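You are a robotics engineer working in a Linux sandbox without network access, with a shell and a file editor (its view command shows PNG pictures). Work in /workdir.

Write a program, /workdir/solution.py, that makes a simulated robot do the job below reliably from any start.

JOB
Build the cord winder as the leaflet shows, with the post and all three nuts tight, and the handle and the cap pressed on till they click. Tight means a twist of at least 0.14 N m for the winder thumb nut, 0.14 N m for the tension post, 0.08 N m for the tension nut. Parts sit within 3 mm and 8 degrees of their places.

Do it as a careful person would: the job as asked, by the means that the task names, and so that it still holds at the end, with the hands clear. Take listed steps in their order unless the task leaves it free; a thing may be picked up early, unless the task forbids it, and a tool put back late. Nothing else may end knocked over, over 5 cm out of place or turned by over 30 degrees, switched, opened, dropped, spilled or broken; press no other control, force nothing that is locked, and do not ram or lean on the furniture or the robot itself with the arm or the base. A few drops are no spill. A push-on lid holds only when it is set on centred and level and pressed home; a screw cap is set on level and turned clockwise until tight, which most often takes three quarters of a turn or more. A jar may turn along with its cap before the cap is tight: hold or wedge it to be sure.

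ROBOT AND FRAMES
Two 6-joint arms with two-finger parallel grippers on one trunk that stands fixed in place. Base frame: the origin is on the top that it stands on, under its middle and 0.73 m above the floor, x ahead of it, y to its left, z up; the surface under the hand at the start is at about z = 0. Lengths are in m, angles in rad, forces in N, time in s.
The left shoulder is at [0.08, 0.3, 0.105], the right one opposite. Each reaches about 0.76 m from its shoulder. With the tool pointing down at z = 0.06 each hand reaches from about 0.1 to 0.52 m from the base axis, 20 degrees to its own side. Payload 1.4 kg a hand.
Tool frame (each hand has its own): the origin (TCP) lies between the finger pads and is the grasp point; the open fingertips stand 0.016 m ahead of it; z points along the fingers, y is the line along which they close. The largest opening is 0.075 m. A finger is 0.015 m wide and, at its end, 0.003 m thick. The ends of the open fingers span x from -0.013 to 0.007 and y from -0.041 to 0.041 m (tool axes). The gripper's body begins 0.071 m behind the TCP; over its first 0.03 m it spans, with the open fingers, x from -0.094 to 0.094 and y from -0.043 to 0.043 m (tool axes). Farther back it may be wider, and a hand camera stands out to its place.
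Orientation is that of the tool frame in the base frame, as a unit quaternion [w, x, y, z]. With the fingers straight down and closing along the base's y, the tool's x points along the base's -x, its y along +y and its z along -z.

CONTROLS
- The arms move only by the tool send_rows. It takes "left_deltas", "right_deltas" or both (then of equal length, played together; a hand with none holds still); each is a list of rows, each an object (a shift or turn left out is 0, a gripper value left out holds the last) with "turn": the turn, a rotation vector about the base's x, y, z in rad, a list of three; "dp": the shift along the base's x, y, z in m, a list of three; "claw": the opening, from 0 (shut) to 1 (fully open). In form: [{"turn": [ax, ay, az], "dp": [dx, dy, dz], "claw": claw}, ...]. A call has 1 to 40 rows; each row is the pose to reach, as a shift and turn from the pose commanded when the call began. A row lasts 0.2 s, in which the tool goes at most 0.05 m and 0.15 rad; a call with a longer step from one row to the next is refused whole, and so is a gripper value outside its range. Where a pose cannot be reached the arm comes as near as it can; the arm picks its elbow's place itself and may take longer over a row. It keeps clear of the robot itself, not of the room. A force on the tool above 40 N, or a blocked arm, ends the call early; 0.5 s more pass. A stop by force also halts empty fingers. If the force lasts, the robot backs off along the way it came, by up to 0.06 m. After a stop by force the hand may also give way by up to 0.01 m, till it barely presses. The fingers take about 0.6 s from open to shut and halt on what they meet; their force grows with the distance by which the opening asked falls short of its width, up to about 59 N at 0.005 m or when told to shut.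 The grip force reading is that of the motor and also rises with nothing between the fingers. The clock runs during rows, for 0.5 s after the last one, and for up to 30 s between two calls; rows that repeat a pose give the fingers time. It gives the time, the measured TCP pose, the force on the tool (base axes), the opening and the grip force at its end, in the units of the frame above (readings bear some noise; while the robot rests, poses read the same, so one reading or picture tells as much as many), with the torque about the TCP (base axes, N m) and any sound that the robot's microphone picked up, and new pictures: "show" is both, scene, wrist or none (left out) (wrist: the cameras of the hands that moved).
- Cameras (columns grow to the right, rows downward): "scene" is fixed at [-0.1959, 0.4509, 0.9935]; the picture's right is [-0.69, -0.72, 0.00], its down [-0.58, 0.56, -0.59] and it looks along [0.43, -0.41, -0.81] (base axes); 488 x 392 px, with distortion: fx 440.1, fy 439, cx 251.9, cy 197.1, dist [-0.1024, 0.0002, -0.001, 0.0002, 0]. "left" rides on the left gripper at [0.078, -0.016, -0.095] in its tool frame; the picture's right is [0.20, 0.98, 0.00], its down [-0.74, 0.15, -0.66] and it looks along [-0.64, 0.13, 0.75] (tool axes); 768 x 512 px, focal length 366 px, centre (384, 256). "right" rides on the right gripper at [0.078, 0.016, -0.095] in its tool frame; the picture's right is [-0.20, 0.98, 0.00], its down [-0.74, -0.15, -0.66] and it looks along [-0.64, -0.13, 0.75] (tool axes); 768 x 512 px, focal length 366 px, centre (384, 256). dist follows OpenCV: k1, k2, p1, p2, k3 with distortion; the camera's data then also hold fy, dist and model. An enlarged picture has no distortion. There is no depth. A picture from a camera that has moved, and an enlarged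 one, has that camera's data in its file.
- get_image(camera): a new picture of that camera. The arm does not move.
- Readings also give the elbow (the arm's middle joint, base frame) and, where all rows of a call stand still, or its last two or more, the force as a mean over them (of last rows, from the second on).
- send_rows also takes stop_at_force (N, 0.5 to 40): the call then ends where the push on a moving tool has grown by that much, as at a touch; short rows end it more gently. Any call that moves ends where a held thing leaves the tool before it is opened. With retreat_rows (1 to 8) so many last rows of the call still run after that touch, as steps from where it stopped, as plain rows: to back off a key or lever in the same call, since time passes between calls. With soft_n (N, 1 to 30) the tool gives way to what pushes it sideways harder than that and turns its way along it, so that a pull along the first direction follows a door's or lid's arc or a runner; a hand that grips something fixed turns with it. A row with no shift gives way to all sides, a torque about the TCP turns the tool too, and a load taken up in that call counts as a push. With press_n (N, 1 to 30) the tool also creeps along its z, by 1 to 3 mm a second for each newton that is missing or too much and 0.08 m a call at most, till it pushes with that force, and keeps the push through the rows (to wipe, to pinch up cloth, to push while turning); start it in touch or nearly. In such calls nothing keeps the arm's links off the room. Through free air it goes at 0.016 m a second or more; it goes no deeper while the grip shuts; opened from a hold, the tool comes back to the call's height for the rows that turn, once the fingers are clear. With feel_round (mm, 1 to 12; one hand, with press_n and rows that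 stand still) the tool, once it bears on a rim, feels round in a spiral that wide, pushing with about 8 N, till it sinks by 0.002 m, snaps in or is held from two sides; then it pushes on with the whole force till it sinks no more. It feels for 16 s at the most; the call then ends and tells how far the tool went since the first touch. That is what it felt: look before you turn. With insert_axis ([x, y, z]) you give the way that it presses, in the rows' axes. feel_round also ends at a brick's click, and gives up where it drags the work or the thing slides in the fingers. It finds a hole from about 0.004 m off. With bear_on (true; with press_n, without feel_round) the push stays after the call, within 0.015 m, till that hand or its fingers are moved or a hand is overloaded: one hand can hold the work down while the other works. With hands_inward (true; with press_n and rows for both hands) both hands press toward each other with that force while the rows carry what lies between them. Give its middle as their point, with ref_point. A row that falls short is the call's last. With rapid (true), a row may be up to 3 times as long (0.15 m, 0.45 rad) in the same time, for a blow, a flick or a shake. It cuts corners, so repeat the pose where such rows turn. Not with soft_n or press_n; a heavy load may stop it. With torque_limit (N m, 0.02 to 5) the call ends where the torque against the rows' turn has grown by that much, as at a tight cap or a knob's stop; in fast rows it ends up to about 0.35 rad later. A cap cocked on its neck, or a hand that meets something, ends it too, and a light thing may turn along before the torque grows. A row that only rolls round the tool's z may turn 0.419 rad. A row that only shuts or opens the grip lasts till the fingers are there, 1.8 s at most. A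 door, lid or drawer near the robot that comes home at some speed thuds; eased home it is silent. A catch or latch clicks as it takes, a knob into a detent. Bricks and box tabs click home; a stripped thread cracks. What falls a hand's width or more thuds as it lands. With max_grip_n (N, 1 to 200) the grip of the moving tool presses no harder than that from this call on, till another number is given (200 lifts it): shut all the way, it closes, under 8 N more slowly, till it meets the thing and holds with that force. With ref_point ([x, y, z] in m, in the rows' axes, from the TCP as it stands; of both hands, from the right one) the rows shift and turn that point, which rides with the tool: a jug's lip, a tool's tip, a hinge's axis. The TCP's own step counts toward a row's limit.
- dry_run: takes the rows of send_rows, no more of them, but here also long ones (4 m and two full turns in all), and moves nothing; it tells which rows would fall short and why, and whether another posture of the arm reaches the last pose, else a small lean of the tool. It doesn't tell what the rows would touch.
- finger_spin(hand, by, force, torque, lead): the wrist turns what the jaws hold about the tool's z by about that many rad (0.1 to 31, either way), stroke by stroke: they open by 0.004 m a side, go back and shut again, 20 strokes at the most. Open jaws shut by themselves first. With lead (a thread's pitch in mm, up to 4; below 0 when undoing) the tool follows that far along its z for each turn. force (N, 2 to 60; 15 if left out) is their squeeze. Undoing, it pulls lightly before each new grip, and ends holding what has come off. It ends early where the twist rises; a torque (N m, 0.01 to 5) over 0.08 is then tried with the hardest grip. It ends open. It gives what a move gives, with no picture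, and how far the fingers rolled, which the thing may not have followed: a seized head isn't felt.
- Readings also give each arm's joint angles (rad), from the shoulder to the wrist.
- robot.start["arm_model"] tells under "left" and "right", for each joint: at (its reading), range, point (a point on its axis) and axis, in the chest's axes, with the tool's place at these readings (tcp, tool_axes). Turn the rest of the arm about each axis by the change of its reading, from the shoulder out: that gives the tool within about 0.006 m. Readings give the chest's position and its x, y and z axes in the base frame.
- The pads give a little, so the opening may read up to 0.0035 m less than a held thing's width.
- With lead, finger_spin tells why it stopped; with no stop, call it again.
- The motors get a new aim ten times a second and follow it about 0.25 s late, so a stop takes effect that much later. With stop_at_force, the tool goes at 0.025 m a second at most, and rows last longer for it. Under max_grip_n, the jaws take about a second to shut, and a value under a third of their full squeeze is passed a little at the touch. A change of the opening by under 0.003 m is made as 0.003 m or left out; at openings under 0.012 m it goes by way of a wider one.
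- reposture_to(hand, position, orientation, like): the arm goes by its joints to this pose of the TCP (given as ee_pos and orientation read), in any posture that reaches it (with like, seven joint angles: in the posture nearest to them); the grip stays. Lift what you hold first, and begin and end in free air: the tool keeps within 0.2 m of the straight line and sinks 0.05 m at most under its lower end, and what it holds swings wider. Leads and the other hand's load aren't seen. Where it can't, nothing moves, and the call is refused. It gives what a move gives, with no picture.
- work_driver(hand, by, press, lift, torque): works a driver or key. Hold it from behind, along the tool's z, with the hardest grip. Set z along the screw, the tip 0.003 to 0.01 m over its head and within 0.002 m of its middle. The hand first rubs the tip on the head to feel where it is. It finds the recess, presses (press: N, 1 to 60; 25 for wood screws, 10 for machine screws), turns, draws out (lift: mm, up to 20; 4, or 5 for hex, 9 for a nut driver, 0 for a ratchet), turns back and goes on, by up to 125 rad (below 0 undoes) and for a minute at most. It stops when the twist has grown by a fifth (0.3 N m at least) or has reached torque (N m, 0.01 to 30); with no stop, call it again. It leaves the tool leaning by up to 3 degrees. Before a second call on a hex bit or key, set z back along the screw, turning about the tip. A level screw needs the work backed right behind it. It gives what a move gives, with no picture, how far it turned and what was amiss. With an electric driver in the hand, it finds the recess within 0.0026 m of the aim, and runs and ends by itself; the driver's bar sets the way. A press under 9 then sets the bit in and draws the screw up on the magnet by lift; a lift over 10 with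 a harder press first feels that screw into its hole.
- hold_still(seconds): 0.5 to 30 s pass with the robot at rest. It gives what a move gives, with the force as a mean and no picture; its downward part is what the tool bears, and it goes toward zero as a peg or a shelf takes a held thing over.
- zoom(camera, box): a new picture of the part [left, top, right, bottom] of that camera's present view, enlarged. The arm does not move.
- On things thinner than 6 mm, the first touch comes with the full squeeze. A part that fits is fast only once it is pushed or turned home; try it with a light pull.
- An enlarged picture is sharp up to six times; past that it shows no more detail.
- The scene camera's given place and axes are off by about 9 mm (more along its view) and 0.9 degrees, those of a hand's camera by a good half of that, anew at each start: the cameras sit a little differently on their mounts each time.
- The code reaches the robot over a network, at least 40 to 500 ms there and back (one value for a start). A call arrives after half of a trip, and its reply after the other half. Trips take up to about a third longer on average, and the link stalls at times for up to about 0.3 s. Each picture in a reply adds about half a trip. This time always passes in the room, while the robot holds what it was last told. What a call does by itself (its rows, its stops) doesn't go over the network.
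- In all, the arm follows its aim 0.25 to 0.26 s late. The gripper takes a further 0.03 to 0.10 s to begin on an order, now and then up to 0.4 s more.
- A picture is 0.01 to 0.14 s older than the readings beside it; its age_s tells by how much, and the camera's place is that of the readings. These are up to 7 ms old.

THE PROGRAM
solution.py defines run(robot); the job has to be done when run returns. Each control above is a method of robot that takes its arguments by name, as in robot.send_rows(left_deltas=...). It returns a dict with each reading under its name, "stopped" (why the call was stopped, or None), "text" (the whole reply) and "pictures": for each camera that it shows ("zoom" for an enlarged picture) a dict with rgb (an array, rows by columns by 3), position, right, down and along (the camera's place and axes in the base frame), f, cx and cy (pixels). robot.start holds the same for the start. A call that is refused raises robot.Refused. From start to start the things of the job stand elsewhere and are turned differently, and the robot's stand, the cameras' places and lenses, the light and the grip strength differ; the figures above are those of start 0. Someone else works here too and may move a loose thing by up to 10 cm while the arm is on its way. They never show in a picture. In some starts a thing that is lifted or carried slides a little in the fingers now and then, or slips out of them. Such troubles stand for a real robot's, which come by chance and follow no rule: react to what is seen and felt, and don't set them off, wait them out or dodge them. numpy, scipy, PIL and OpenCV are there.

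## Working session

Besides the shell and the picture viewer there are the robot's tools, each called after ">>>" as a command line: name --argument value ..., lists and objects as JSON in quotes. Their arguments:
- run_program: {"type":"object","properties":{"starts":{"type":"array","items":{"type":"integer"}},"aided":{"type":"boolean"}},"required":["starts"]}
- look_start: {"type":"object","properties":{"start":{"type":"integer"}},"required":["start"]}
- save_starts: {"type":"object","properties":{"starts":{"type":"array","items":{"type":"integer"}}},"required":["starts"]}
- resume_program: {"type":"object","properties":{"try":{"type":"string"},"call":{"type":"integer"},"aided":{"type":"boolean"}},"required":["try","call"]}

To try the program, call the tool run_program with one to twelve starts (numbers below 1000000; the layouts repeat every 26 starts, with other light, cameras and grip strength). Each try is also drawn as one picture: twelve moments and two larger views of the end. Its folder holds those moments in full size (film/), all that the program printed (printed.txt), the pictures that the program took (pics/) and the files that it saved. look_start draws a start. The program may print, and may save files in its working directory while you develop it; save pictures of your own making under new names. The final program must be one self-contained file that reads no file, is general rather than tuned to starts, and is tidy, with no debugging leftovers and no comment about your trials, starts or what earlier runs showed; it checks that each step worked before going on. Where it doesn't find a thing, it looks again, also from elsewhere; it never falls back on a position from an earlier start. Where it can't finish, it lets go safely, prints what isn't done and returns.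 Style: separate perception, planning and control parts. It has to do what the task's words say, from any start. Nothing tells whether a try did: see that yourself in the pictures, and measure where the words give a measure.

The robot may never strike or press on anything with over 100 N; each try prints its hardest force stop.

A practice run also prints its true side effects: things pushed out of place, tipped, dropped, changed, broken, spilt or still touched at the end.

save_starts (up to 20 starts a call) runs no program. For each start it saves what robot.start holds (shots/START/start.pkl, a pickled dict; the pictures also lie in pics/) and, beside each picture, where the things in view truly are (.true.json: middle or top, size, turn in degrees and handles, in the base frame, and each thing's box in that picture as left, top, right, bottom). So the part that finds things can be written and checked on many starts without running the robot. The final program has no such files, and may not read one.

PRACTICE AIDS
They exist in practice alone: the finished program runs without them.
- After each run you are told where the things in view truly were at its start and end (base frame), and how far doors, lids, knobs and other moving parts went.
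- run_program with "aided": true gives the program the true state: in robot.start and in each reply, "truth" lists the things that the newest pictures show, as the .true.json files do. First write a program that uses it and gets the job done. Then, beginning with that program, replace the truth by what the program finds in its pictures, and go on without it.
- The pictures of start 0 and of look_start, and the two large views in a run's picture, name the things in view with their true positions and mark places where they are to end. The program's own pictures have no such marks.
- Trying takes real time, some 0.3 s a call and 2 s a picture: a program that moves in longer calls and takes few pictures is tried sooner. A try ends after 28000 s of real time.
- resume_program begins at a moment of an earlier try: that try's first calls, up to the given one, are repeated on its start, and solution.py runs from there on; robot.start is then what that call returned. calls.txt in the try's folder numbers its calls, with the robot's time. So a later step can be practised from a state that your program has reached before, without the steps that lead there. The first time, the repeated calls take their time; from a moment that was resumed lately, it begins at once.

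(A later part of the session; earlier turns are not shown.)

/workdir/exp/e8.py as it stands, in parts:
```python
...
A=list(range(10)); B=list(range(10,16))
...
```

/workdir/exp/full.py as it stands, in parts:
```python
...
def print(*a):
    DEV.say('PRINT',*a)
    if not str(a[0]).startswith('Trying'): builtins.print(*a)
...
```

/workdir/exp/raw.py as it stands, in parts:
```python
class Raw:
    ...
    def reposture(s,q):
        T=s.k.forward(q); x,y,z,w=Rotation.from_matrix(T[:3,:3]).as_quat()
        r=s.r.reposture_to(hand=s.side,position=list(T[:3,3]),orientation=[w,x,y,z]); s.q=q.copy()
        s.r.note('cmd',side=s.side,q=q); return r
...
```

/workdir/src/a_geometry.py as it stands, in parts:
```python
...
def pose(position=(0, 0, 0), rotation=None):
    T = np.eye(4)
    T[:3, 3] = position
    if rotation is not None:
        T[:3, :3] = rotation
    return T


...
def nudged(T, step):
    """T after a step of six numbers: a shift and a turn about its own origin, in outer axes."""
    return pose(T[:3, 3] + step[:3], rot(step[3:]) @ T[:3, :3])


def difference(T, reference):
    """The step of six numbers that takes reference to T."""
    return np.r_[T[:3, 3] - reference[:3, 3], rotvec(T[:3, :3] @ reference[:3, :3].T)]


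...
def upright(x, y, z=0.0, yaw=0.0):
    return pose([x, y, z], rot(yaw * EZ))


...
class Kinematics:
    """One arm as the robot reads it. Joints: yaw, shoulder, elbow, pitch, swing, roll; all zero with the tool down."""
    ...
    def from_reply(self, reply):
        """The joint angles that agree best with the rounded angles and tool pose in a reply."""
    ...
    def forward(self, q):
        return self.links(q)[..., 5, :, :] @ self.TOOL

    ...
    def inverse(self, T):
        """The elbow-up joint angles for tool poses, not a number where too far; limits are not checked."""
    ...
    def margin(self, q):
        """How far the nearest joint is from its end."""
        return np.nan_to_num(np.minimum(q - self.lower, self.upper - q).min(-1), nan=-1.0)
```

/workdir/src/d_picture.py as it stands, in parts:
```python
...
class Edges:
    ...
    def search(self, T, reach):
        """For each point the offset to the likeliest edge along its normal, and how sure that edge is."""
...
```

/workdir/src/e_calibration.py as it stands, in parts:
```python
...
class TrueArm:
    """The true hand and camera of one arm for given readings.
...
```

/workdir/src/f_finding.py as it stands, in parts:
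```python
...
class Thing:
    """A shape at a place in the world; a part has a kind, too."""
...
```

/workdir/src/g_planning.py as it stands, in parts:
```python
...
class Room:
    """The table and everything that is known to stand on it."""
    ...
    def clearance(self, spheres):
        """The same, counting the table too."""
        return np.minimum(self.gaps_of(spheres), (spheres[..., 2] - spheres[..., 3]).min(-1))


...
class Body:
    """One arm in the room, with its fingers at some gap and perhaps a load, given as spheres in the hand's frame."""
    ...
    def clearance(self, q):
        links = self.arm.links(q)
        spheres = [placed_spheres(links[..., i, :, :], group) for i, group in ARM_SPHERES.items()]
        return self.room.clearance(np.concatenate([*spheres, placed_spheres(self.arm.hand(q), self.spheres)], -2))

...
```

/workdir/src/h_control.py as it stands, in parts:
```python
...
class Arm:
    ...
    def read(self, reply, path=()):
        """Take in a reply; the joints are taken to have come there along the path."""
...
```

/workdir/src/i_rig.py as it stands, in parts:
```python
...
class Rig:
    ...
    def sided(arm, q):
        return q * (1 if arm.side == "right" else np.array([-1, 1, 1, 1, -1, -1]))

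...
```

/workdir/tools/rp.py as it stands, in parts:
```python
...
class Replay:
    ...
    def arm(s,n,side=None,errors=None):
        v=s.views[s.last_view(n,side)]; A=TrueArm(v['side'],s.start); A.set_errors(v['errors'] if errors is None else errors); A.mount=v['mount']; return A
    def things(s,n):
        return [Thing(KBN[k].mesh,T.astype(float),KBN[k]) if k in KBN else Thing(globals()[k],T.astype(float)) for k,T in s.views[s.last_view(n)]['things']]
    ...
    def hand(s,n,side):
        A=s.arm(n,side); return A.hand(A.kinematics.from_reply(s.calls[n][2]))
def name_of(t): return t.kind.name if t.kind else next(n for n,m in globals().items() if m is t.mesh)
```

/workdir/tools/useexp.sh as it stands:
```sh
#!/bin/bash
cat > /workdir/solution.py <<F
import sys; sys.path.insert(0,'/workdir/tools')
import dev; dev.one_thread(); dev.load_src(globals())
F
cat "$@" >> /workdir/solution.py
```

```bash
cd /workdir; cat tools/rp.py tools/calls.py tools/pics.py; F='riddle\| search \|stroke\|twist \|board sup'; grep -v "$F" runs/014_start3/log.txt | tail -32 | cut -c1-200 | uniq -c -f1 | tail -14
```

```text
# replay helpers
import sys; sys.path.insert(0,'/workdir/tools')
import dev,numpy as np,glob,pickle,time
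dev.one_thread()
np.set_printoptions(suppress=True,linewidth=200,precision=1)
dev.load_src(globals())
class _D:
    def __getattr__(s,k): return lambda *a,**kw:None
DEV=_D()
KBN={k.name:k for k in KIT}
class Replay:
    def __init__(s,run):
        s.run=run if '/' in run else '/workdir/runs/'+run; s.L=dev.read_log(s.run); s.F=dev.pic_files(s.run)
        s.start=s.L[0][3]
        for p in s.start['pictures'].values(): p['rgb']=np.zeros((512,768,3),np.uint8)
        s.views={n:kw for n,name,kw,r,t in s.L if name=='note:view'}
        s.calls={n:(name,kw,r) for n,name,kw,r,t in s.L if not name.startswith('note')}
    def notes(s,tag): return [(n,kw) for n,name,kw,r,t in s.L if name=='note:'+tag]
    def last_view(s,n,side=None): return max(m for m,v in s.views.items() if m<=n and side in(None,v['side']))
    def arm(s,n,side=None,errors=None):
        v=s.views[s.last_view(n,side)]; A=TrueArm(v['side'],s.start); A.set_errors(v['errors'] if errors is None else errors); A.mount=v['mount']; return A
    def things(s,n):
        return [Thing(KBN[k].mesh,T.astype(float),KBN[k]) if k in KBN else Thing(globals()[k],T.astype(float)) for k,T in s.views[s.last_view(n)]['things']]
    def pic(s,n):
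        cam=next(iter(s.calls[n][2]['pictures'])); p=dict(s.calls[n][2]['pictures'][cam]); p['rgb']=cv2.imread(s.F[n,cam])[:,:,::-1].copy(); return Picture(p)
    def view(s,n,errors=None):
        n=s.last_view(n); v=s.views[n]; return View(s.arm(n,errors=errors),v['q'],v['lag'],v['gap'],s.pic(n))
    def hand(s,n,side):
        A=s.arm(n,side); return A.hand(A.kinematics.from_reply(s.calls[n][2]))
def name_of(t): return t.kind.name if t.kind else next(n for n,m in globals().items() if m is t.mesh)
# usage: calls.py run a b : joint readings and forces per call
import sys; sys.path.insert(0,'/workdir/tools')
import dev,numpy as np
np.set_printoptions(suppress=True,linewidth=200,precision=1)
run=sys.argv[1]; run=run if '/' in run else 'runs/'+run
a,b=map(int,sys.argv[2:4]); g={}; dev.load_src(g,'a')
K=None
for n,name,kw,r,t in dev.read_log(run):
    if name=='start': K={s:g['Kinematics'](r,s) if False else None for s in('left','right')}
    if a<=n<=b and name=='send_rows':
        s='left' if 'left_deltas' in kw else 'right'; d=kw[s+'_deltas']
        print(n,s[0],len(d),'claw %.2f'%d[0]['claw'] if 'claw' in d[0] else '','dp',np.array(d[-1]['dp'])*1e3,'p',np.array(r[s+'_ee_pos'])*1e3,'q',' '.join('%.3f'%x for x in r[s+'_joint angles']),'F',np.array(r[s+'_contact_force']),'gap %.1f'%(r[s+'_finger_gap']*1e3),r.get('stopped') or '',r.get('heard') or '')
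# usage: pics.py run out n1 n2 ...   montage of the pictures of these calls
import sys; sys.path.insert(0,'/workdir/tools')
import dev,cv2,numpy as np,os
run,out=sys.argv[1:3]; run=run if '/' in run else 'runs/'+run
out='v/'+out+'.png'
if os.path.exists(out): os.remove(out)
F=dev.pic_files(run); ims=[]
W=int(os.environ.get('W',512))
for n in map(int,sys.argv[3:]):
    f=[v for (m,c),v in F.items() if m==n]
    if not f: print('none',n); continue
    im=cv2.resize(cv2.imread(f[0]),(W,W*2//3),interpolation=cv2.INTER_AREA); cv2.putText(im,str(n),(4,16),0,0.55,(0,255,255),2); ims.append(im)
C=int(os.environ.get('C',3))
while len(ims)%C: ims.append(ims[0]*0)
cv2.imwrite(out,np.vstack([np.hstack(ims[i:i+C]) for i in range(0,len(ims),C)]))
      1  224   closed gap 17.7 of 18.8 [-0.05  0.47 -0.38] [-0.8  0.3  1.3]
      1  227   press 8 [0.1 0.6 4. ] 53.9 
      1  228   press 15 [-1.2  2.2 12.6] 51.7 snap
      1  233   crank 0.66 0.72 [ 0.3 -0.3  0.3  0.2 -0.1  2.3]
      1  234  check sup 0.50 vis 1.00 [ 0.01  0.18 -0.35 -0.2  -0.21 -0.38]
      1  234   colour 3054 0.91
      1  234 STEP idler cap t 449 cpu 86
      1  237  inspect idler cap right [ -45.3 -183.3    6.2] 0/z1/0.94/1.00 180/z-0/0.76/0.24 125/z-1/0.38/0.08 75/z0/0.36/0.02 75/z0/0.36/0.02 lead 0.55
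      1  237  plan 2.5 ('right', 0) 
      1  241   refit sup 0.95 [-0.48  0.46 -0.02] doubt 1.5 err 3.9
      1  244   touch below 2.6 2.5 [-1.9 -0.5  6.8]
      1  246   closed gap 16.8 of 18.0 [0.2 1.7 0.2] [ 0.9 -1.   0.2]
     16  247 PRINT Trying again, as there is no free way for the right arm
      1  253 PRINT Not done: idler cap, thumb nut on the crank wheel, drive flange, reel core, top flange, thumb nut on the reel, tension post, lower tension disc, upper tension disc, tension spring, cord gui
```

View /workdir/runs/014_start3/film.png

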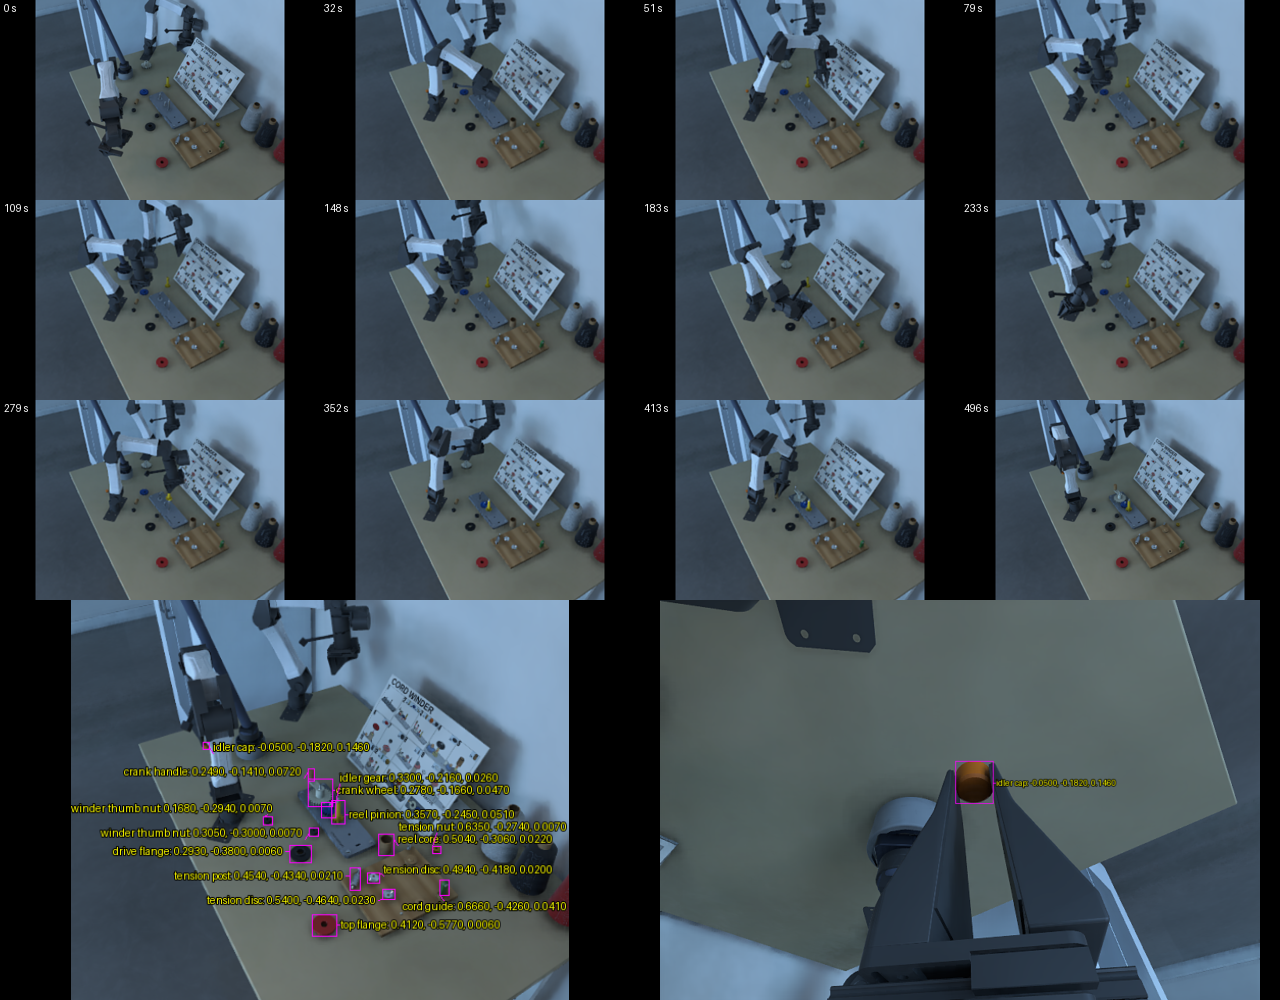

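```bash
cd /workdir; sed -n '/^class Kinematics/,$p' src/a_geometry.py
```

```text
class Kinematics:
    """One arm as the robot reads it. Joints: yaw, shoulder, elbow, pitch, swing, roll; all zero with the tool down."""

    AXES = np.array([EZ, EY, EY, EY, EX, EZ])
    POINTS = np.array([[0, 0, 0], [0.02, 0, 0], [0.02, 0, 0.264], [0.265, 0, 0.324],
                       [0.265, 0, 0.25], [0.265, 0, 0.25]])
    TWISTS = np.array([twist(axis, point) for axis, point in zip(AXES, POINTS)])
    TOOL = pose([0.221, 0, 0.0837], np.diag([-1.0, 1.0, -1.0]))
    ZERO = np.array([0, 0, 1, 1, 1, 0]) * np.pi / 2
    REAL_JOINTS = [0, 1, 3, 4, 5, 6]

    def __init__(self, side, start):
        model = start["arm_model"][side]
        self.side, self.mirror = side, 1 if side == "left" else -1
        self.signs = np.array([-self.mirror, 1, 1, 1, self.mirror, self.mirror])
        self.origin = np.array([*model["point"][0][:2], start["chest position"][2]])
        limits = (np.array(model["range"])[self.REAL_JOINTS].T - self.ZERO) * self.signs
        self.lower, self.upper = limits.min(0), limits.max(0)

    def from_reply(self, reply):
        """The joint angles that agree best with the rounded angles and tool pose in a reply."""
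        q = (np.array(reply[self.side + "_joint angles"])[self.REAL_JOINTS] - self.ZERO) * self.signs
        w, x, y, z = reply[self.side + "_orientation"]
        read = pose(reply[self.side + "_ee_pos"], Rotation.from_quat([x, y, z, w]).as_matrix())
        weights = np.repeat([6.0, 0.7], 3)
        J = self.jacobian(q) * weights[:, None]
        return q + np.linalg.solve(J.T @ J + np.eye(6), J.T @ (difference(read, self.forward(q)) * weights))

    def links(self, q):
        """How each link has moved from where it is at zero angles."""
        moves = hinged(self.TWISTS, q)
        moves[..., 0, :3, 3] += self.origin
        for i in range(1, 6):
            moves[..., i, :, :] = moves[..., i - 1, :, :] @ moves[..., i, :, :]
        return moves

    def forward(self, q):
        return self.links(q)[..., 5, :, :] @ self.TOOL

    def jacobian(self, q, point=None):
        """The step of a point that rides with the tool, by default the TCP, for a step of each joint."""
        links = self.links(q)
        point = (links[5] @ self.TOOL)[:3, 3] if point is None else point
        axes = np.einsum("nij,nj->ni", links[:, :3, :3], self.AXES)
        pivots = np.einsum("nij,nj->ni", links[:, :3, :3], self.POINTS) + links[:, :3, 3]
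        return np.vstack([np.cross(axes, point - pivots).T, axes.T])

    def inverse(self, T):
        """The elbow-up joint angles for tool poses, not a number where too far; limits are not checked."""
        moved = T @ inv(self.TOOL)
        wrist = moved[..., :3, :3] @ self.POINTS[4] + moved[..., :3, 3] - self.origin
        yaw = azimuth(wrist)
        R = hinged(self.TWISTS[0], -yaw) @ moved
        lean = np.arctan2(R[..., 0, 2], R[..., 2, 2])
        swing = -np.arcsin(np.clip(R[..., 1, 2], -1, 1))
        roll = np.arctan2(R[..., 1, 0], R[..., 1, 1])
        upper, fore, hand = np.diff(self.POINTS[1:5], axis=0)
        x = np.hypot(wrist[..., 0], wrist[..., 1]) - self.POINTS[1, 0] - hand[2] * np.sin(lean)
        z = wrist[..., 2] - hand[2] * np.cos(lean)
        a, b = np.linalg.norm(upper), np.linalg.norm(fore)
        cosine = (x * x + z * z - a * a - b * b) / (2 * a * b)
        bend = np.arccos(np.where(np.abs(cosine) < 0.97, cosine, np.nan))
        shoulder = np.arctan2(x, z) - np.arctan2(b * np.sin(bend), a + b * cosine)
        elbow = bend - np.arctan2(fore[0], fore[2])
        return np.stack([yaw, shoulder, elbow, lean - shoulder - elbow, swing, roll], -1)

    def margin(self, q):
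        """How far the nearest joint is from its end."""
        return np.nan_to_num(np.minimum(q - self.lower, self.upper - q).min(-1), nan=-1.0)
```

```bash
cd /workdir; cat > tools/t13.py <<'E'
exec(open('/workdir/tools/rp.py').read())
def why(run,n,side):
    R=Replay(run); A=R.arm(n,side); th=R.things(n)
    m=max(k for k in R.calls if k<=n and side+'_joint angles' in (R.calls[k][2] if isinstance(R.calls[k][2],dict) else {}))
    q=A.kinematics.from_reply(R.calls[m][2])
    o=TrueArm('left' if side=='right' else 'right',R.start)
    th.append(Thing(FOLDED_ARM,upright(*o.kinematics.origin[:2])))
    gap=R.calls[m][2][side+'_finger_gap']
    print(run,n,side,'q',np.round(q,2).tolist(),'hand',A.hand(q)[:3,3]*1e3,'margin %.3f'%A.kinematics.margin(q))
    for name,qq in (('here',q),('parked',Rig.PARKED)):
        print('  ',name,[(name_of(t),round(float(Body(A,Room([t]),gap).clearance(qq))*1e3)) for t in th if Body(A,Room([t]),gap).clearance(qq)<0.029][:6])
    return A,th,q,gap
if __name__=='__main__':
    why('014_start3',247,'right'); why('014_start2',1056,'left'); why('014_start2',1143,'left'); why('014_start9',1155,'right'); why('014_start0',1868,'right'); why('014_start6',268,'right'); why('014_start6',268,'left')
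E
python3 tools/t13.py;  F='riddle\| search \|stroke\|twist \|board sup'; grep -v "$F" runs/014_start2/log.txt | awk '$1>=1040' | cut -c1-180 | uniq -f1; echo;  grep -v "$F" runs/014_start9/log.txt | awk '$1>=1110' | cut -c1-180 | uniq -f1
```

```text
014_start3 247 right q [2.17, -0.27, 0.74, -0.47, 0.04, -0.34] hand [ -46.7 -184.1   57.1] margin 0.439
   here [('SHOULDER', 14)]
   parked []
014_start2 1056 left q [-2.2, -0.16, 0.1, -0.13, 0.03, 1.95] hand [-138.1   88.7  200.4] margin 0.094
   here []
   parked []
014_start2 1143 left q [-2.31, -1.03, 0.61, -0.05, 0.67, -0.33] hand [108.3 189.9 200.8] margin 0.012
   here [('SHOULDER', 5)]
   parked []
014_start9 1155 right q [0.58, -0.2, 0.74, -0.29, -0.51, -1.89] hand [ 230.5 -242.5   54.7] margin 0.165
   here [('PLATE', 22), ('top flange', 27)]
   parked []
014_start0 1868 right q [2.36, 0.55, -0.24, -0.22, -0.61, 0.38] hand [-109.6   22.8  107.7] margin 0.182
   here []
   parked []
014_start6 268 right q [0.89, 0.48, -0.5, -0.13, -0.73, 0.76] hand [403.7 -87.1 222.8] margin 0.091
   here []
   parked []
014_start6 268 left q [0.0, -0.45, 0.4, -0.1, 0.0, -0.0] hand [201.1 296.3 169.9] margin 0.067
   here []
   parked []
1042   gate 24.6 try 0 droop 2.5 [-0.2 -0.  26.5] [-0.5 -0.7 20.3] [1.4 0.9 0.3] true z 74 (est 73.9) tilt 1 yaw 0
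1044   load sup 0.73 [-0.1 -0.   0.1 -1.2 -0.1 -2.5]
1050  check sup 0.81 vis 0.89 [-0.59 -0.66  0.65  0.06 -0.24 -0.  ]
1050   colour 2564 0.87
1050 STEP tension spring t 1980 cpu 135
1052   gone tension spring [60.5 62.1  9.2]
1056 PRINT Trying again, as there is no free way for the left arm
1102 PRINT Trying again, as a move of the left arm was refused: row 7 steps farther than a row can; nothing moved
1111   reject tension spring [ 580.8 -366.5   24.5] tilt 39 sup 0.49 vis 1.00 [0.13 0.16 0.  ] lean
1126   reject thumb nut [274.3  25.3  22.9] tilt 74 sup 0.37 vis 0.90 [0.   0.65 0.03] rest
1142   reject tension spring [  55.5 -135.    13.9] tilt 21 sup 0.44 vis 1.00 [0.41 0.15 0.78] lean
1143   found tension spring [   9.5 -101.     7.7] tilt 90 sup 0.56 vis 1.00 [0.67 0.66 0.12] rest
1143 PRINT Trying again, as there is no free way for the left arm
1169 PRINT Not done: tension spring, cord guide, tension nut

1111   refit sup 0.44 [ 0.62  0.09 -0.21] doubt 1.3 err 7.2
1114   touch below 1.5 0.78 [-2.4 -0.2 10.4]
1121  inspect tension spring right [ 231.2 -264.2    5.3] 90/z3/0.33/1.00 77/z2/0.24/21.37 53/z-0/0.22/24.55 77/z-0/0.21/24.55 71/z-0/0.21/26.54 none
1124  inspect tension spring right [ 231.2 -264.2    5.3] 11/z-0/0.43/1.00 69/z-0/0.36/0.26 90/z0/0.30/-0.33 12/z0/0.29/-0.47 69/z0/0.27/-0.59 lead 0.13
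1124  plan 3.1 ('right', 16) 
1127   refit sup 0.20 [  3.3  -2.9 -10.8] doubt 1.2 err 8.2
1127 PRINT Trying again, as the tension spring is not where it was
1133  inspect tension spring right [ 238.2 -263.8    7.4] 49/z1/0.30/1.00 95/z-1/0.30/1.05 20/z-0/0.29/1.46 41/z-0/0.25/2.79 41/z-0/0.24/3.01 none
1136  inspect tension spring right [ 238.2 -263.8    7.4] 90/z-0/0.36/1.00 68/z-0/0.35/0.47 68/z-0/0.35/0.47 0/z-0/0.27/-1.71 85/z-0/0.27/-2.00 lead 0.06
1139  inspect tension spring right [ 238.5 -266.6    4.7] 73/z-0/0.29/1.00 50/z-0/0.24/2.45 30/z-1/0.24/2.88 66/z-0/0.21/3.21 90/z-0/0.19/3.47 lead 0.06
1142  inspect tension spring right [ 238.5 -266.6    4.7] 67/z2/0.39/1.00 94/z2/0.36/0.55 52/z-0/0.26/-1.32 76/z-0/0.24/-1.85 70/z-0/0.24/-1.85 lead 0.06
1142  plan 7.3 ('right', 36) layover
1145   refit sup 0.52 [ 1.6 -4.7 -6.1] doubt 1.2 err 7.9
1149   touch below 1.5 0.68 [ 0.4 -1.   8. ]
1154   closed gap 8.2 of 9.2 [ 1.8  4.8 -1. ] [-0.3 -0.8 -0.4]
1155 PRINT Trying again, as there is no free way for the right arm
1158 PRINT Not done: tension spring, cord guide, tension nut
```

```bash
cd /workdir; cat > /tmp/a.py <<'E'
exec(open('/workdir/tools/rp.py').read())
np.set_printoptions(precision=3)
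for run,n in (('014_start5',134),('014_start2',1102),('014_start0',1164)):
    R=Replay(run)
    for m,name,kw,r,t in R.L:
        if n-3<=m<=n+1 and not name.startswith('note'):
            print(m,name,str(r)[:150] if not isinstance(r,dict) else (r.get('left_joint angles'),r['text'][:260] if name!='get_image' and name!='zoom' else ''))
            if name=='send_rows' and (not isinstance(r,dict) or m>=n):
                d=kw.get('left_deltas') or kw['right_deltas']
                T=[pose(x['dp'],rot(np.array(x['turn']))) for x in d]
                print('    ',[(round(np.linalg.norm(difference(b,a)[:3]),4),round(np.linalg.norm(difference(b,a)[3:]),3)) for a,b in zip([np.eye(4)]+T,T)][:12])
E
python3 /tmp/a.py | cut -c1-420; sed -n '/class Recorder/,/^def /p' tools/dev.py
```

```text
131 send_rows ([-0.012, -0.093, 0.0, 1.674, 1.386, 1.555, 0.698], 'clock: 339.0\nleft_ee_pos: [0.31, 0.272, 0.1836]\nleft_orientation: [0.08, -0.346, 0.934, -0.037]\nleft_contact_force: [-0.6, 1.5, 0.1]\nleft_moment: [-0.03, -0.02, 0.04]\nleft_finger_gap: 0.0148\nleft_finger_force: 0.0\nleft_joint angles: [-0.012, -0.093, 0.0, 1.674')
132 send_rows ([-0.012, -0.093, 0.0, 1.674, 1.386, 1.553, 0.7], 'clock: 339.9\nleft_ee_pos: [0.3101, 0.272, 0.1836]\nleft_orientation: [0.079, -0.346, 0.934, -0.037]\nleft_contact_force: [0.4, -0.4, 0.0]\nleft_moment: [-0.04, -0.02, 0.05]\nleft_finger_gap: 0.0148\nleft_finger_force: 0.0\nleft_joint angles: [-0.012, -0.093, 0.0, 1.')
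133 get_image (None, '')
134 send_rows (None, 'REFUSED row 1 steps farther than a row can; nothing moved')
     [(np.float64(0.0192), np.float64(0.206)), (np.float64(0.0182), np.float64(0.208)), (np.float64(0.0169), np.float64(0.207)), (np.float64(0.0155), np.float64(0.207)), (np.float64(0.0141), np.float64(0.209)), (np.float64(0.0126), np.float64(0.208)), (np.float64(0.0109), np.float64(0.208)), (np.float64(0.0095), np.float64(0.208)), (np.float64(0.0079), np.float64(0.208)), (np.float64(0.0066), np.float64(0.207)), (np.
135 reposture_to ([-0.014, -0.093, 0.0, 1.674, 1.386, 1.552, 0.7], 'clock: 341.7\nleft_ee_pos: [0.3102, 0.2719, 0.1836]\nleft_orientation: [0.079, -0.347, 0.934, -0.038]\nleft_contact_force: [0.8, 0.1, 0.1]\nleft_moment: [0.0, -0.02, 0.0]\nleft_finger_gap: 0.0148\nleft_finger_force: 0.1\nleft_joint angles: [-0.014, -0.093, 0.0, 1.674')
1099 send_rows ([2.349, 0.063, 0.0, 1.124, 1.15, 1.747, 1.365], 'clock: 2092.9\nleft_ee_pos: [-0.2389, 0.0159, 0.3395]\nleft_orientation: [-0.032, 0.403, 0.824, -0.397]\nleft_contact_force: [-1.7, -0.4, 2.2]\nleft_moment: [0.01, 0.0, 0.0]\nleft_finger_gap: 0.015\nleft_finger_force: 0.0\nleft_joint angles: [2.349, 0.063, 0.0, 1.124')
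1100 send_rows ([2.351, 0.049, 0.0, 1.161, 1.126, 1.747, 1.365], 'clock: 2093.8\nleft_ee_pos: [-0.2389, 0.0165, 0.3351]\nleft_orientation: [-0.032, 0.403, 0.824, -0.398]\nleft_contact_force: [-1.3, -1.1, 3.6]\nleft_moment: [0.05, -0.04, 0.02]\nleft_finger_gap: 0.015\nleft_finger_force: 0.0\nleft_joint angles: [2.351, 0.049, 0.0, 1.')
1101 get_image (None, '')
1102 send_rows (None, 'REFUSED row 7 steps farther than a row can; nothing moved')
     [(np.float64(0.0408), np.float64(0.106)), (np.float64(0.0427), np.float64(0.094)), (np.float64(0.0446), np.float64(0.082)), (np.float64(0.0466), np.float64(0.076)), (np.float64(0.0483), np.float64(0.073)), (np.float64(0.0499), np.float64(0.076)), (np.float64(0.0514), np.float64(0.083)), (np.float64(0.0524), np.float64(0.093)), (np.float64(0.0533), np.float64(0.105)), (np.float64(0.0064), np.float64(0.0)), (np.fl
1103 reposture_to ([2.351, 0.051, 0.0, 1.161, 1.126, 1.747, 1.365], 'clock: 2096.8\nleft_ee_pos: [-0.239, 0.0166, 0.3349]\nleft_orientation: [-0.033, 0.403, 0.824, -0.397]\nleft_contact_force: [-0.4, 0.4, 0.3]\nleft_moment: [-0.01, 0.03, 0.0]\nleft_finger_gap: 0.015\nleft_finger_force: 0.1\nleft_joint angles: [2.351, 0.051, 0.0, 1.161')
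1161 send_rows ([1.072, -0.646, 0.0, 1.897, 1.428, 0.993, -0.831], 'clock: 2518.9\nleft_ee_pos: [0.0767, 0.1365, 0.2296]\nleft_orientation: [0.185, 0.798, 0.489, -0.301]\nleft_contact_force: [0.2, -0.4, -0.6]\nleft_moment: [-0.03, 0.0, 0.05]\nleft_finger_gap: 0.0146\nleft_finger_force: 0.2\nleft_joint angles: [1.072, -0.646, 0.0, 1.8')
1162 send_rows ([1.267, -0.653, 0.0, 1.859, 1.532, 0.834, -1.696], 'clock: 2521.6\nleft_ee_pos: [0.0324, 0.1224, 0.252]\nleft_orientation: [0.257, 0.917, 0.009, -0.305]\nleft_contact_force: [1.1, 0.8, -0.6]\nleft_moment: [-0.01, -0.01, 0.02]\nleft_finger_gap: 0.0146\nleft_finger_force: 0.0\nleft_joint angles: [1.267, -0.653, 0.0, 1.8')
1163 get_image (None, '')
1164 send_rows (None, 'REFUSED row 10 steps farther than a row can; nothing moved')
     [(np.float64(0.0446), np.float64(0.138)), (np.float64(0.0417), np.float64(0.133)), (np.float64(0.0386), np.float64(0.128)), (np.float64(0.0355), np.float64(0.127)), (np.float64(0.0323), np.float64(0.126)), (np.float64(0.0294), np.float64(0.129)), (np.float64(0.0266), np.float64(0.133)), (np.float64(0.0242), np.float64(0.138)), (np.float64(0.0223), np.float64(0.146)), (np.float64(0.0207), np.float64(0.153)), (np.
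1165 reposture_to ([1.267, -0.651, 0.0, 1.861, 1.529, 0.836, -1.695], 'clock: 2523.9\nleft_ee_pos: [0.033, 0.122, 0.2516]\nleft_orientation: [0.258, 0.917, 0.011, -0.304]\nleft_contact_force: [-0.1, -0.7, -0.3]\nleft_moment: [-0.01, 0.04, 0.02]\nleft_finger_gap: 0.0146\nleft_finger_force: 0.1\nleft_joint angles: [1.267, -0.651, 0.0, 1.8')
class Recorder:
    def __init__(s, robot):
        s._r=robot; s.start=robot.start; s.Refused=robot.Refused; s._f=open('log.pkl','wb'); s._t=time.time(); s._n=0
        s._dump('start',{},robot.start)
    def _dump(s,name,kw,r):
        d={k:v for k,v in r.items() if k!='pictures'}
        d['pictures']={c:{k:v for k,v in p.items() if k!='rgb'} for c,p in r.get('pictures',{}).items()}
        pickle.dump((s._n,name,kw,d,time.time()-s._t),s._f); s._f.flush(); s._n+=1
    def note(s,tag,**kw):
        pickle.dump((s._n-1,'note:'+tag,kw,{},time.time()-s._t),s._f); s._f.flush()
    def __getattr__(s,name):
        fn=getattr(s._r,name)
        def call(**kw):
            try: r=fn(**kw)
            except s.Refused as e:
                s._dump(name,kw,{'text':'REFUSED '+str(e)}); raise
            s._dump(name,kw,r); return r
        return call
def read_log(run):
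```

```bash
cd /workdir; cat > /tmp/a.py <<'E'
exec(open('/workdir/tools/rp.py').read())
np.set_printoptions(precision=3)
for run,n in (('014_start5',134),('014_start2',1102),('014_start0',1164)):
    R=Replay(run); K=Kinematics('left',R.start); print(K.lower,K.upper)
    last=None
    for m,name,kw,r,t in R.L:
        if name in('send_rows','reposture_to') and 'left_ee_pos' in r:
            if n-5<=m<=n and name=='send_rows':
                d=kw['left_deltas']; T0=K.forward(last)
                qs=K.inverse(np.array([nudged(T0,np.r_[x['dp'],x['turn']]) for x in d]))
                print(m,len(d),'from',last,'to',qs[-1],'got',K.from_reply(r),[l for l in r['text'].split('\n') if not l.startswith(('left','right','clock','chest'))])
                if m==131:
                    for q in qs[::3]: print('     ',q)
            last=K.from_reply(r)
E
python3 /tmp/a.py | cut -c1-520
```

```text
[-3.019 -1.536 -1.536 -3.107 -1.536 -2.059] [ 2.583  2.059  1.484 -0.035  1.536  2.059]
129 18 from [ 0.    -0.451  0.398 -0.099  0.004 -0.   ] to [ 0.206  0.503 -0.306 -0.416 -0.085  1.799] got [ 0.086 -0.039  0.098 -0.241 -0.03   0.806] []
131 22 from [ 0.086 -0.039  0.098 -0.241 -0.03   0.806] to [-1.611 -0.164  0.275  0.2    0.13  -0.247] got [ 0.012 -0.094  0.102 -0.185 -0.016  0.698] []
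      [ 0.028 -0.087  0.107 -0.195 -0.01   0.732]
      [-0.18  -0.237  0.14  -0.057  0.048  0.544]
      [-0.47  -0.379  0.178  0.085  0.103  0.436]
      [-0.836 -0.438  0.214  0.182  0.144  0.434]
      [-1.099 -0.373  0.253  0.179  0.154  0.341]
      [-1.307 -0.301  0.274  0.178  0.147  0.188]
      [-1.475 -0.23   0.281  0.184  0.137 -0.011]
      [-1.611 -0.164  0.275  0.2    0.13  -0.247]
132 19 from [ 0.012 -0.094  0.102 -0.185 -0.016  0.698] to [-1.006  0.333 -0.127  0.167  0.597 -0.294] got [ 0.012 -0.093  0.102 -0.185 -0.017  0.7  ] []
[-3.019 -1.536 -1.536 -3.107 -1.536 -2.059] [ 2.583  2.059  1.484 -0.035  1.536  2.059]
1098 40 from [-2.321  0.102 -0.521 -0.064  0.084  1.824] to [-2.841    nan    nan    nan -0.291  0.939] got [-2.364  0.238 -0.717 -0.051  0.136  1.904] []
1099 40 from [-2.364  0.238 -0.717 -0.051  0.136  1.904] to [-1.722  0.626 -0.531 -0.173 -0.693  2.952] got [-2.349  0.064 -0.447 -0.421  0.176  1.365] []
1100 1 from [-2.349  0.064 -0.447 -0.421  0.176  1.365] to [-2.352  0.051 -0.412 -0.443  0.178  1.366] got [-2.351  0.049 -0.41  -0.445  0.177  1.365] []
[-3.019 -1.536 -1.536 -3.107 -1.536 -2.059] [ 2.583  2.059  1.484 -0.035  1.536  2.059]
1161 34 from [-0.728  0.515 -0.299 -0.337 -0.408  1.585] to [-1.102 -0.674  0.328 -0.143 -0.572 -0.804] got [-1.072 -0.646  0.327 -0.143 -0.577 -0.831] []
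1162 36 from [-1.072 -0.646  0.327 -0.143 -0.577 -0.831] to [-2.353  0.519 -0.157 -0.388  0.57  -0.46 ] got [-1.267 -0.652  0.288 -0.039 -0.737 -1.696] []
```

```bash
cd /workdir; cat > /tmp/a.py <<'E'
exec(open('/workdir/tools/rp.py').read())
import re,collections
std=set()
C=collections.Counter()
for s in range(10):
    R=Replay('014_start%d'%s)
    for m,name,kw,r,t in R.L:
        if name in('send_rows','reposture_to'):
            for l in r['text'].split('\n'):
                if not re.match(r'(left|right)_(ee_pos|orient|contact|moment|finger|joint|elbow)|clock|chest',l):
                    k=re.sub(r'-?[\d.]+','#',l)[:110]
                    if C[k]==0: print(s,m,l[:420], '| stopped=',bool(r.get('stopped')))
                    C[k]+=1
print(C.most_common())
R=Replay('014_start5'); print(R.calls[129][2]['text']); print([k for k in R.calls[129][2]])
E
python3 /tmp/a.py | cut -c1-1500
```

```text
0 3 right joints allow a turn about the tool's z of: [0.0, -1.396] | stopped= False
0 26 left joints allow a turn about the tool's z of: [1.222, 0.0] | stopped= False
0 163 left_mean force: [0.55, -0.65, 1.11] | stopped= False
0 163 right_mean force: [0.12, -0.14, 0.82] | stopped= False
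0 326 heard: snap | stopped= False
0 1122 left hand out of reach, approached as far as the arm can: row 7 (row 7: the arm would meet the robot's body; short by 0.013 m and 0.052 rad) | stopped= False
0 1162 left hand out of reach, approached as far as the arm can: row 9 (row 9: joint 4 at its end (1 is at the shoulder); short by 0.008 m and 0.122 rad) | stopped= False
0 1164 REFUSED row 10 steps farther than a row can; nothing moved | stopped= False
2 694 stopped in row 8 (right hand): the held thing left the tool; the commanded pose is now the measured one | stopped= True
2 1062 left hand out of reach, approached as far as the arm can: row 1 (row 1: joint 4, 6 at its end (1 is at the shoulder); short by 0.013 m and 0.035 rad) | stopped= False
4 97 right hand out of reach, approached as far as the arm can: row 13 (row 13: the arm would meet the robot's body; short by 0.013 m and 0.035 rad) | stopped= False
5 126 right hand out of reach, approached as far as the arm can: row 24 (row 24: the arm can't take that pose from this posture; short by 0.012 m and 0.035 rad) | stopped= False
5 129 left hand out of reach, approached as far as the arm can: row 8 (row 8: the arm would meet the other arm; short by 0.005 m and 0.035 rad) | stopped= False
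5 139 the right forearm leant on something, up to 17 N | stopped= False
8 1025 stopped in row 8 (left hand): the held thing left the tool; the commanded pose is now the measured one | stopped= True
[("right joints allow a turn about the tool's z of: [#, #]", 5178), ("left joints allow a turn about the tool's z of: [#, #]", 1893), ('left_mean force: [#, #, #]', 941), ('right_mean force: [#, #, #]', 941), ('left hand out of reach, approached as far as the arm can: row # (row #: joint # at its end (# is at the should', 32), ("left hand out of reach, approached as far as the arm can: row # (row #: the arm would meet the robot's body; s", 29), ('heard: snap', 14), ('stopped in row # (right hand): the held thing left the tool; the commanded pose is now the measured one', 7), ('left hand out of reach, approached as far as the arm can: row # (row #: joint #, # at its end (# is at the sho', 7), ('left hand out of reach, approached as far as the arm can: row # (row #: the arm would meet the other arm; shor', 4), ('REFUSED row # steps farther than a row can; nothing moved', 3), ("right hand out of reach, approached as far as the arm can: row # (row #: the arm would meet the robot's body; ", 3), ("right hand out of reach, approached as far as the arm can: row # (row #: the arm can't take that pose from thi", 2), ('the right forearm leant on something, up to # N', 1), ('stopped in row # (left hand): the held thing left the tool; the commanded pose is now the measured one', 1)]
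clock: 337.2
left_ee_pos: [0.3334, 0.2868, 0.1731]
left_orientation: [0.08, -0.428, 0.899, -0.046]
left_contact_force: [-1.2, -1.3, -1.8]
left_moment: [0.03, 0.01, -0.01]
left_finger_gap: 0.0148
left_finger_force: 0.2
left_joint angles: [-0.086, -0.038, 0.0, 1.67, 1.33, 1.541, 0.806]
left_elbow: [0.0701, 0.301, 0.3689]
left hand out of reach, approached as far as the arm can: row 8 (row 8: the arm would meet the other arm; short by 0.005 m and 0.035 rad)
right_ee_pos: [0.2774, 0.2437, 0.1176]
right_orientation: [0.005, 0.193, 0.955, 0.226]
right_contact_force: [-0.6, -1.0, 0.2]
right_moment: [0.04, -0.05, 0.04]
right_finger_gap: 0.0151
right_finger_force: 0.1
right_joint angles: [1.082, 1.098, 0.0, 0.286, 1.316, 1.454, 1.508]
right_elbow: [0.1802, -0.075, 0.225]
left joints allow a turn about the tool's z of: [1.222, 0.0]
chest position: [-0.0001, -0.0, 0.1048]
chest axes: [[1.0, 0.0, 0.0], [0.0, 1.0, 0.0], [0.0, 0.0, 1.0]]
['stopped', 'text', 'clock', 'left_ee_pos', 'left_orientation', 'left_contact_force', 'left_moment', 'left_finger_gap', 'left_finger_force', 'left_joint angles', 'left_elbow', 'left hand out of reach, approached as far as the arm can', 'right_ee_pos', 'right_orientation', 'right_contact_force', 'right_moment', 'right_finger_gap', 'right_finger_force', 'right_joint angles', 'right_elbow', "left joints allow a turn about the tool's z of", 'chest position', 'chest axes', 'truth', 'pictures']
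```

```bash
cd /workdir; cat > /tmp/a.py <<'E'
exec(open('/workdir/tools/rp.py').read())
np.set_printoptions(precision=2)
import re
for s in range(10):
    R=Replay('014_start%d'%s); sent={}; bad={'left':0,'right':0}
    for m,name,kw,r,t in R.L:
        if name=='reposture_to' and 'clock' in r:
            w,x,y,z=kw['orientation']; sent[kw['hand']]=pose(kw['position'],Rotation.from_quat([x,y,z,w]).as_matrix()); bad[kw['hand']]=0
        if name=='send_rows' and 'clock' in r:
            side='left' if 'left_deltas' in kw else 'right'; K=Kinematics(side,R.start); d=kw[side+'_deltas']
            Ts=np.array([nudged(sent[side],np.r_[x['dp'],x['turn']]) for x in d]); sent[side]=Ts[-1]
            k=[k for k in r if 'out of reach' in k]
            if k:
                bad[side]+=1
                if bad[side]<=2:
                    row=int(re.search(r'row (\d+)',r[k[0]]).group(1)); q=K.inverse(Ts[row-1]); A=R.arm(m,side)
                    print(s,m,side,r[k[0]][:200],len(d),'\n    q',q,'tcp',Ts[row-1][:3,3],'pole %.3f'%Body(A,Room([Thing(POLE,np.eye(4))]),0.015).clearance(q),'shoulder %.3f'%Body(A,Room([Thing(SHOULDER,upright(*K.origin[:2]))]),0.015).clearance(q),'got',K.from_reply(r),'wanted',K.inverse(Ts[-1]))
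E
python3 /tmp/a.py | cut -c1-500
```

```text
0 1122 left row 7 (row 7: the arm would meet the robot's body; short by 0.013 m and 0.052 rad) 9 
    q [ 2.17 -0.03  0.69 -0.14  0.56  0.16] tcp [-0.06  0.33  0.1 ] pole 0.030 shoulder 0.030 got [ 2.14 -0.04  0.67 -0.18  0.53  0.12] wanted [ 2.2  -0.02  0.7  -0.1   0.58  0.18]
0 1162 left row 9 (row 9: joint 4 at its end (1 is at the shoulder); short by 0.008 m and 0.122 rad) 36 
    q [-1.47 -0.62  0.21 -0.17 -0.56 -1.57] tcp [0.03 0.1  0.27] pole 0.030 shoulder 0.021 got [-1.27 -0.65  0.29 -0.04 -0.74 -1.7 ] wanted [-2.32  0.7  -0.44 -0.18  0.64 -0.41]
2 1054 left row 40 (row 40: the arm would meet the robot's body; short by 0.03 m and 0.07 rad) 40 
    q [-2.21 -0.03  0.02 -0.14  0.09  1.97] tcp [-0.15  0.07  0.19] pole 0.030 shoulder 0.030 got [-2.2  -0.16  0.1  -0.13  0.03  1.95] wanted [-2.21 -0.03  0.02 -0.14  0.09  1.97]
2 1055 left row 1 (row 1: the arm would meet the robot's body; short by 0.033 m and 0.07 rad) 5 
    q [-2.21  0.1  -0.05 -0.15  0.14  1.97] tcp [-0.15  0.04  0.17] pole 0.030 shoulder 0.030 got [-2.2  -0.16  0.1  -0.13  0.03  1.95] wanted [-2.21  0.42 -0.23 -0.18  0.3   1.97]
2 1106 left row 3 (row 3: the arm would meet the robot's body; short by 0.01 m and 0.0 rad) 6 
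    q [-2.34  0.11 -0.57 -0.34  0.18  1.36] tcp [-0.24  0.02  0.35] pole 0.030 shoulder 0.030 got [-2.35  0.07 -0.48 -0.4   0.18  1.36] wanted [-2.34  0.15 -0.68 -0.27  0.18  1.36]
2 1131 left row 27 (row 27: the arm would meet the robot's body; short by 0.017 m and 0.052 rad) 36 
    q [-2.11 -0.21  0.25 -0.23 -0.11 -0.45] tcp [-0.05  0.11  0.17] pole 0.030 shoulder 0.030 got [-2.1  -0.27  0.41 -0.34 -0.05 -0.48] wanted [-2.18  0.03  0.3  -0.49 -0.36 -0.31]
4 97 right row 13 (row 13: the arm would meet the robot's body; short by 0.013 m and 0.035 rad) 14 
    q [-1.06 -0.56  0.73 -0.1  -0.   -0.28] tcp [ 0.1  -0.36  0.11] pole 0.030 shoulder 0.024 got [-1.05 -0.53  0.71 -0.12  0.03 -0.33] wanted [-1.07 -0.58  0.75 -0.09 -0.02 -0.26]
4 313 left row 1 (row 1: the arm would meet the robot's body; short by 0.003 m and 0.0 rad) 5 
    q [-0.65 -0.27  0.79 -0.5  -0.01 -0.35] tcp [0.18 0.22 0.05] pole 0.030 shoulder 0.010 got [-0.64 -0.28  0.77 -0.48 -0.01 -0.34] wanted [-0.63 -0.25  0.84 -0.58 -0.   -0.35]
4 316 left row 10 (row 10: the arm would meet the robot's body; short by 0.008 m and 0.0 rad) 13 
    q [-0.64 -0.24  0.86 -0.62 -0.01 -0.35] tcp [0.19 0.22 0.03] pole 0.010 shoulder 0.007 got [-0.65 -0.28  0.77 -0.48 -0.01 -0.33] wanted [-0.64 -0.22  0.89 -0.66 -0.01 -0.35]
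5 122 right row 2 (row 2: the arm would meet the robot's body; short by 0.01 m and 0.035 rad) 27 
    q [ 0.24 -0.43  0.69 -0.12  0.27  0.15] tcp [ 0.13 -0.24  0.11] pole 0.030 shoulder 0.030 got [ 0.29 -0.43  0.7  -0.11  0.3   0.09] wanted [-1.22 -0.43  0.77 -0.32 -0.69  1.89]
5 126 right row 24 (row 24: the arm can't take that pose from this posture; short by 0.012 m and 0.035 rad) 27 
    q [ 0.85  0.15  0.28 -0.3   0.69 -0.87] tcp [ 0.13 -0.02  0.14] pole 0.030 shoulder 0.030 got [ 1.08  1.07 -1.23 -0.27  0.12 -1.51] wanted [ 0.95  0.25  0.21 -0.33  0.77 -1.05]
5 129 left row 8 (row 8: the arm would meet the other arm; short by 0.005 m and 0.035 rad) 18 
    q [ 0.1  -0.01  0.07 -0.25 -0.04  0.84] tcp [0.34 0.29 0.17] pole 0.030 shoulder 0.030 got [ 0.09 -0.04  0.1  -0.24 -0.03  0.81] wanted [ 0.2   0.49 -0.3  -0.42 -0.08  1.82]
5 131 left row 2 (row 2: the arm would meet the other arm; short by 0.01 m and 0.052 rad) 22 
    q [ 0.17  0.38 -0.21 -0.38 -0.06  1.58] tcp [0.48 0.32 0.14] pole 0.030 shoulder 0.030 got [ 0.01 -0.09  0.1  -0.18 -0.02  0.7 ] wanted [-0.54  0.03  0.25 -0.2   0.3  -0.19]
5 138 left row 2 (row 2: the arm would meet the other arm; short by 0.009 m and 0.0 rad) 6 
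    q [ 0.01 -0.08  0.04 -0.14 -0.02  0.7 ] tcp [0.31 0.27 0.19] pole 0.030 shoulder 0.030 got [ 0.01 -0.09  0.1  -0.18 -0.02  0.7 ] wanted [ 0.02 -0.05 -0.06 -0.06 -0.02  0.71]
8 245 left row 3 (row 3: the arm would meet the robot's body; short by 0.006 m and 0.0 rad) 5 
    q [-1.13 -0.18  0.79 -0.48  0.02 -0.36] tcp [0.13 0.19 0.04] pole 0.022 shoulder 0.012 got [-1.14 -0.2   0.77 -0.45  0.03 -0.35] wanted [-1.13 -0.17  0.8  -0.49  0.02 -0.36]
8 271 left row 1 (row 1: joint 4 at its end (1 is at the shoulder); short by 0.006 m and 0.035 rad) 13 
    q [-1.24  0.14  0.47 -0.06  0.17 -0.16] tcp [0.14 0.19 0.1 ] pole 0.030 shoulder 0.030 got [-1.25  0.15  0.45 -0.05  0.16 -0.2 ] wanted [-1.11 -0.32  0.57 -0.18  0.27  0.79]
9 433 right row 1 (row 1: the arm would meet the robot's body; short by 0.008 m and 0.017 rad) 1 
    q [ 0.6  -0.5   1.03 -0.59  0.11  0.72] tcp [ 0.16 -0.24  0.02] pole 0.005 shoulder 0.005 got [ 0.61 -0.49  1.02 -0.61  0.09  0.75] wanted [ 0.6  -0.5   1.03 -0.59  0.11  0.72]
```

```bash
cd /workdir
cat > exp/dry.py <<'E'
import pickle,re,time
class _D:
    def __getattr__(s,k): return lambda *a,**kw:None
DEV=_D()
def run(robot):
    rig=Rig(robot); out=[]; t0=time.time()
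    rng=np.random.default_rng(int(abs(robot.start['left_ee_pos'][0])*1e6+abs(robot.start['right_ee_pos'][2])*1e4))
    for arm in rig.arms.values(): arm.reposture(Rig.PARKED)
    def probe(arm,qs):
        steps=[difference(T,arm.sent) for T in arm.kinematics.forward(np.array(qs))]
        try: r=robot.dry_run(**{arm.side+'_deltas':[{'dp':s[:3].tolist(),'turn':s[3:].tolist()} for s in steps]})['text']
        except robot.Refused as e: r='REFUSED '+str(e)
        out.append((arm.side,np.array(qs),r)); m=re.search(r'rows? (\d+)',r)
        if len(out)<5: print(r[:500])
        return int(m.group(1)) if m and not r.startswith('REF') and 'short' in r else None
    while time.time()-t0<240:
        arm=rig.arms[['left','right'][rng.integers(2)]]; K=arm.kinematics; near=rng.random()<0.6
        while True:
            q=rng.uniform([-0.4 if near else 0.9,-1.2,-0.9,-1.5,-0.9,-2],[0.4 if near else 2.55,1.0,1.3,-0.06,0.9,2]); q=Rig.sided(arm,q); T=K.forward(q)
            if 0.01<T[2,3]<0.3 and T[2,2]<-0.5 and (not near or np.linalg.norm((T[:3,3]-K.origin)[:2])<0.19): break
        via=np.array([0,0,0,-0.1,0,0.]); qs=[via,*np.linspace(via,q,20)[1:]]
        k=probe(arm,qs)
        if k and k>2: probe(arm,[*qs[:k-2][::3],*np.linspace(qs[k-3],qs[k-1],20)])
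    pickle.dump(out,open('dry.pkl','wb')); print(len(out))
E
tools/useexp.sh exp/dry.py
```

```text
(no output)
```

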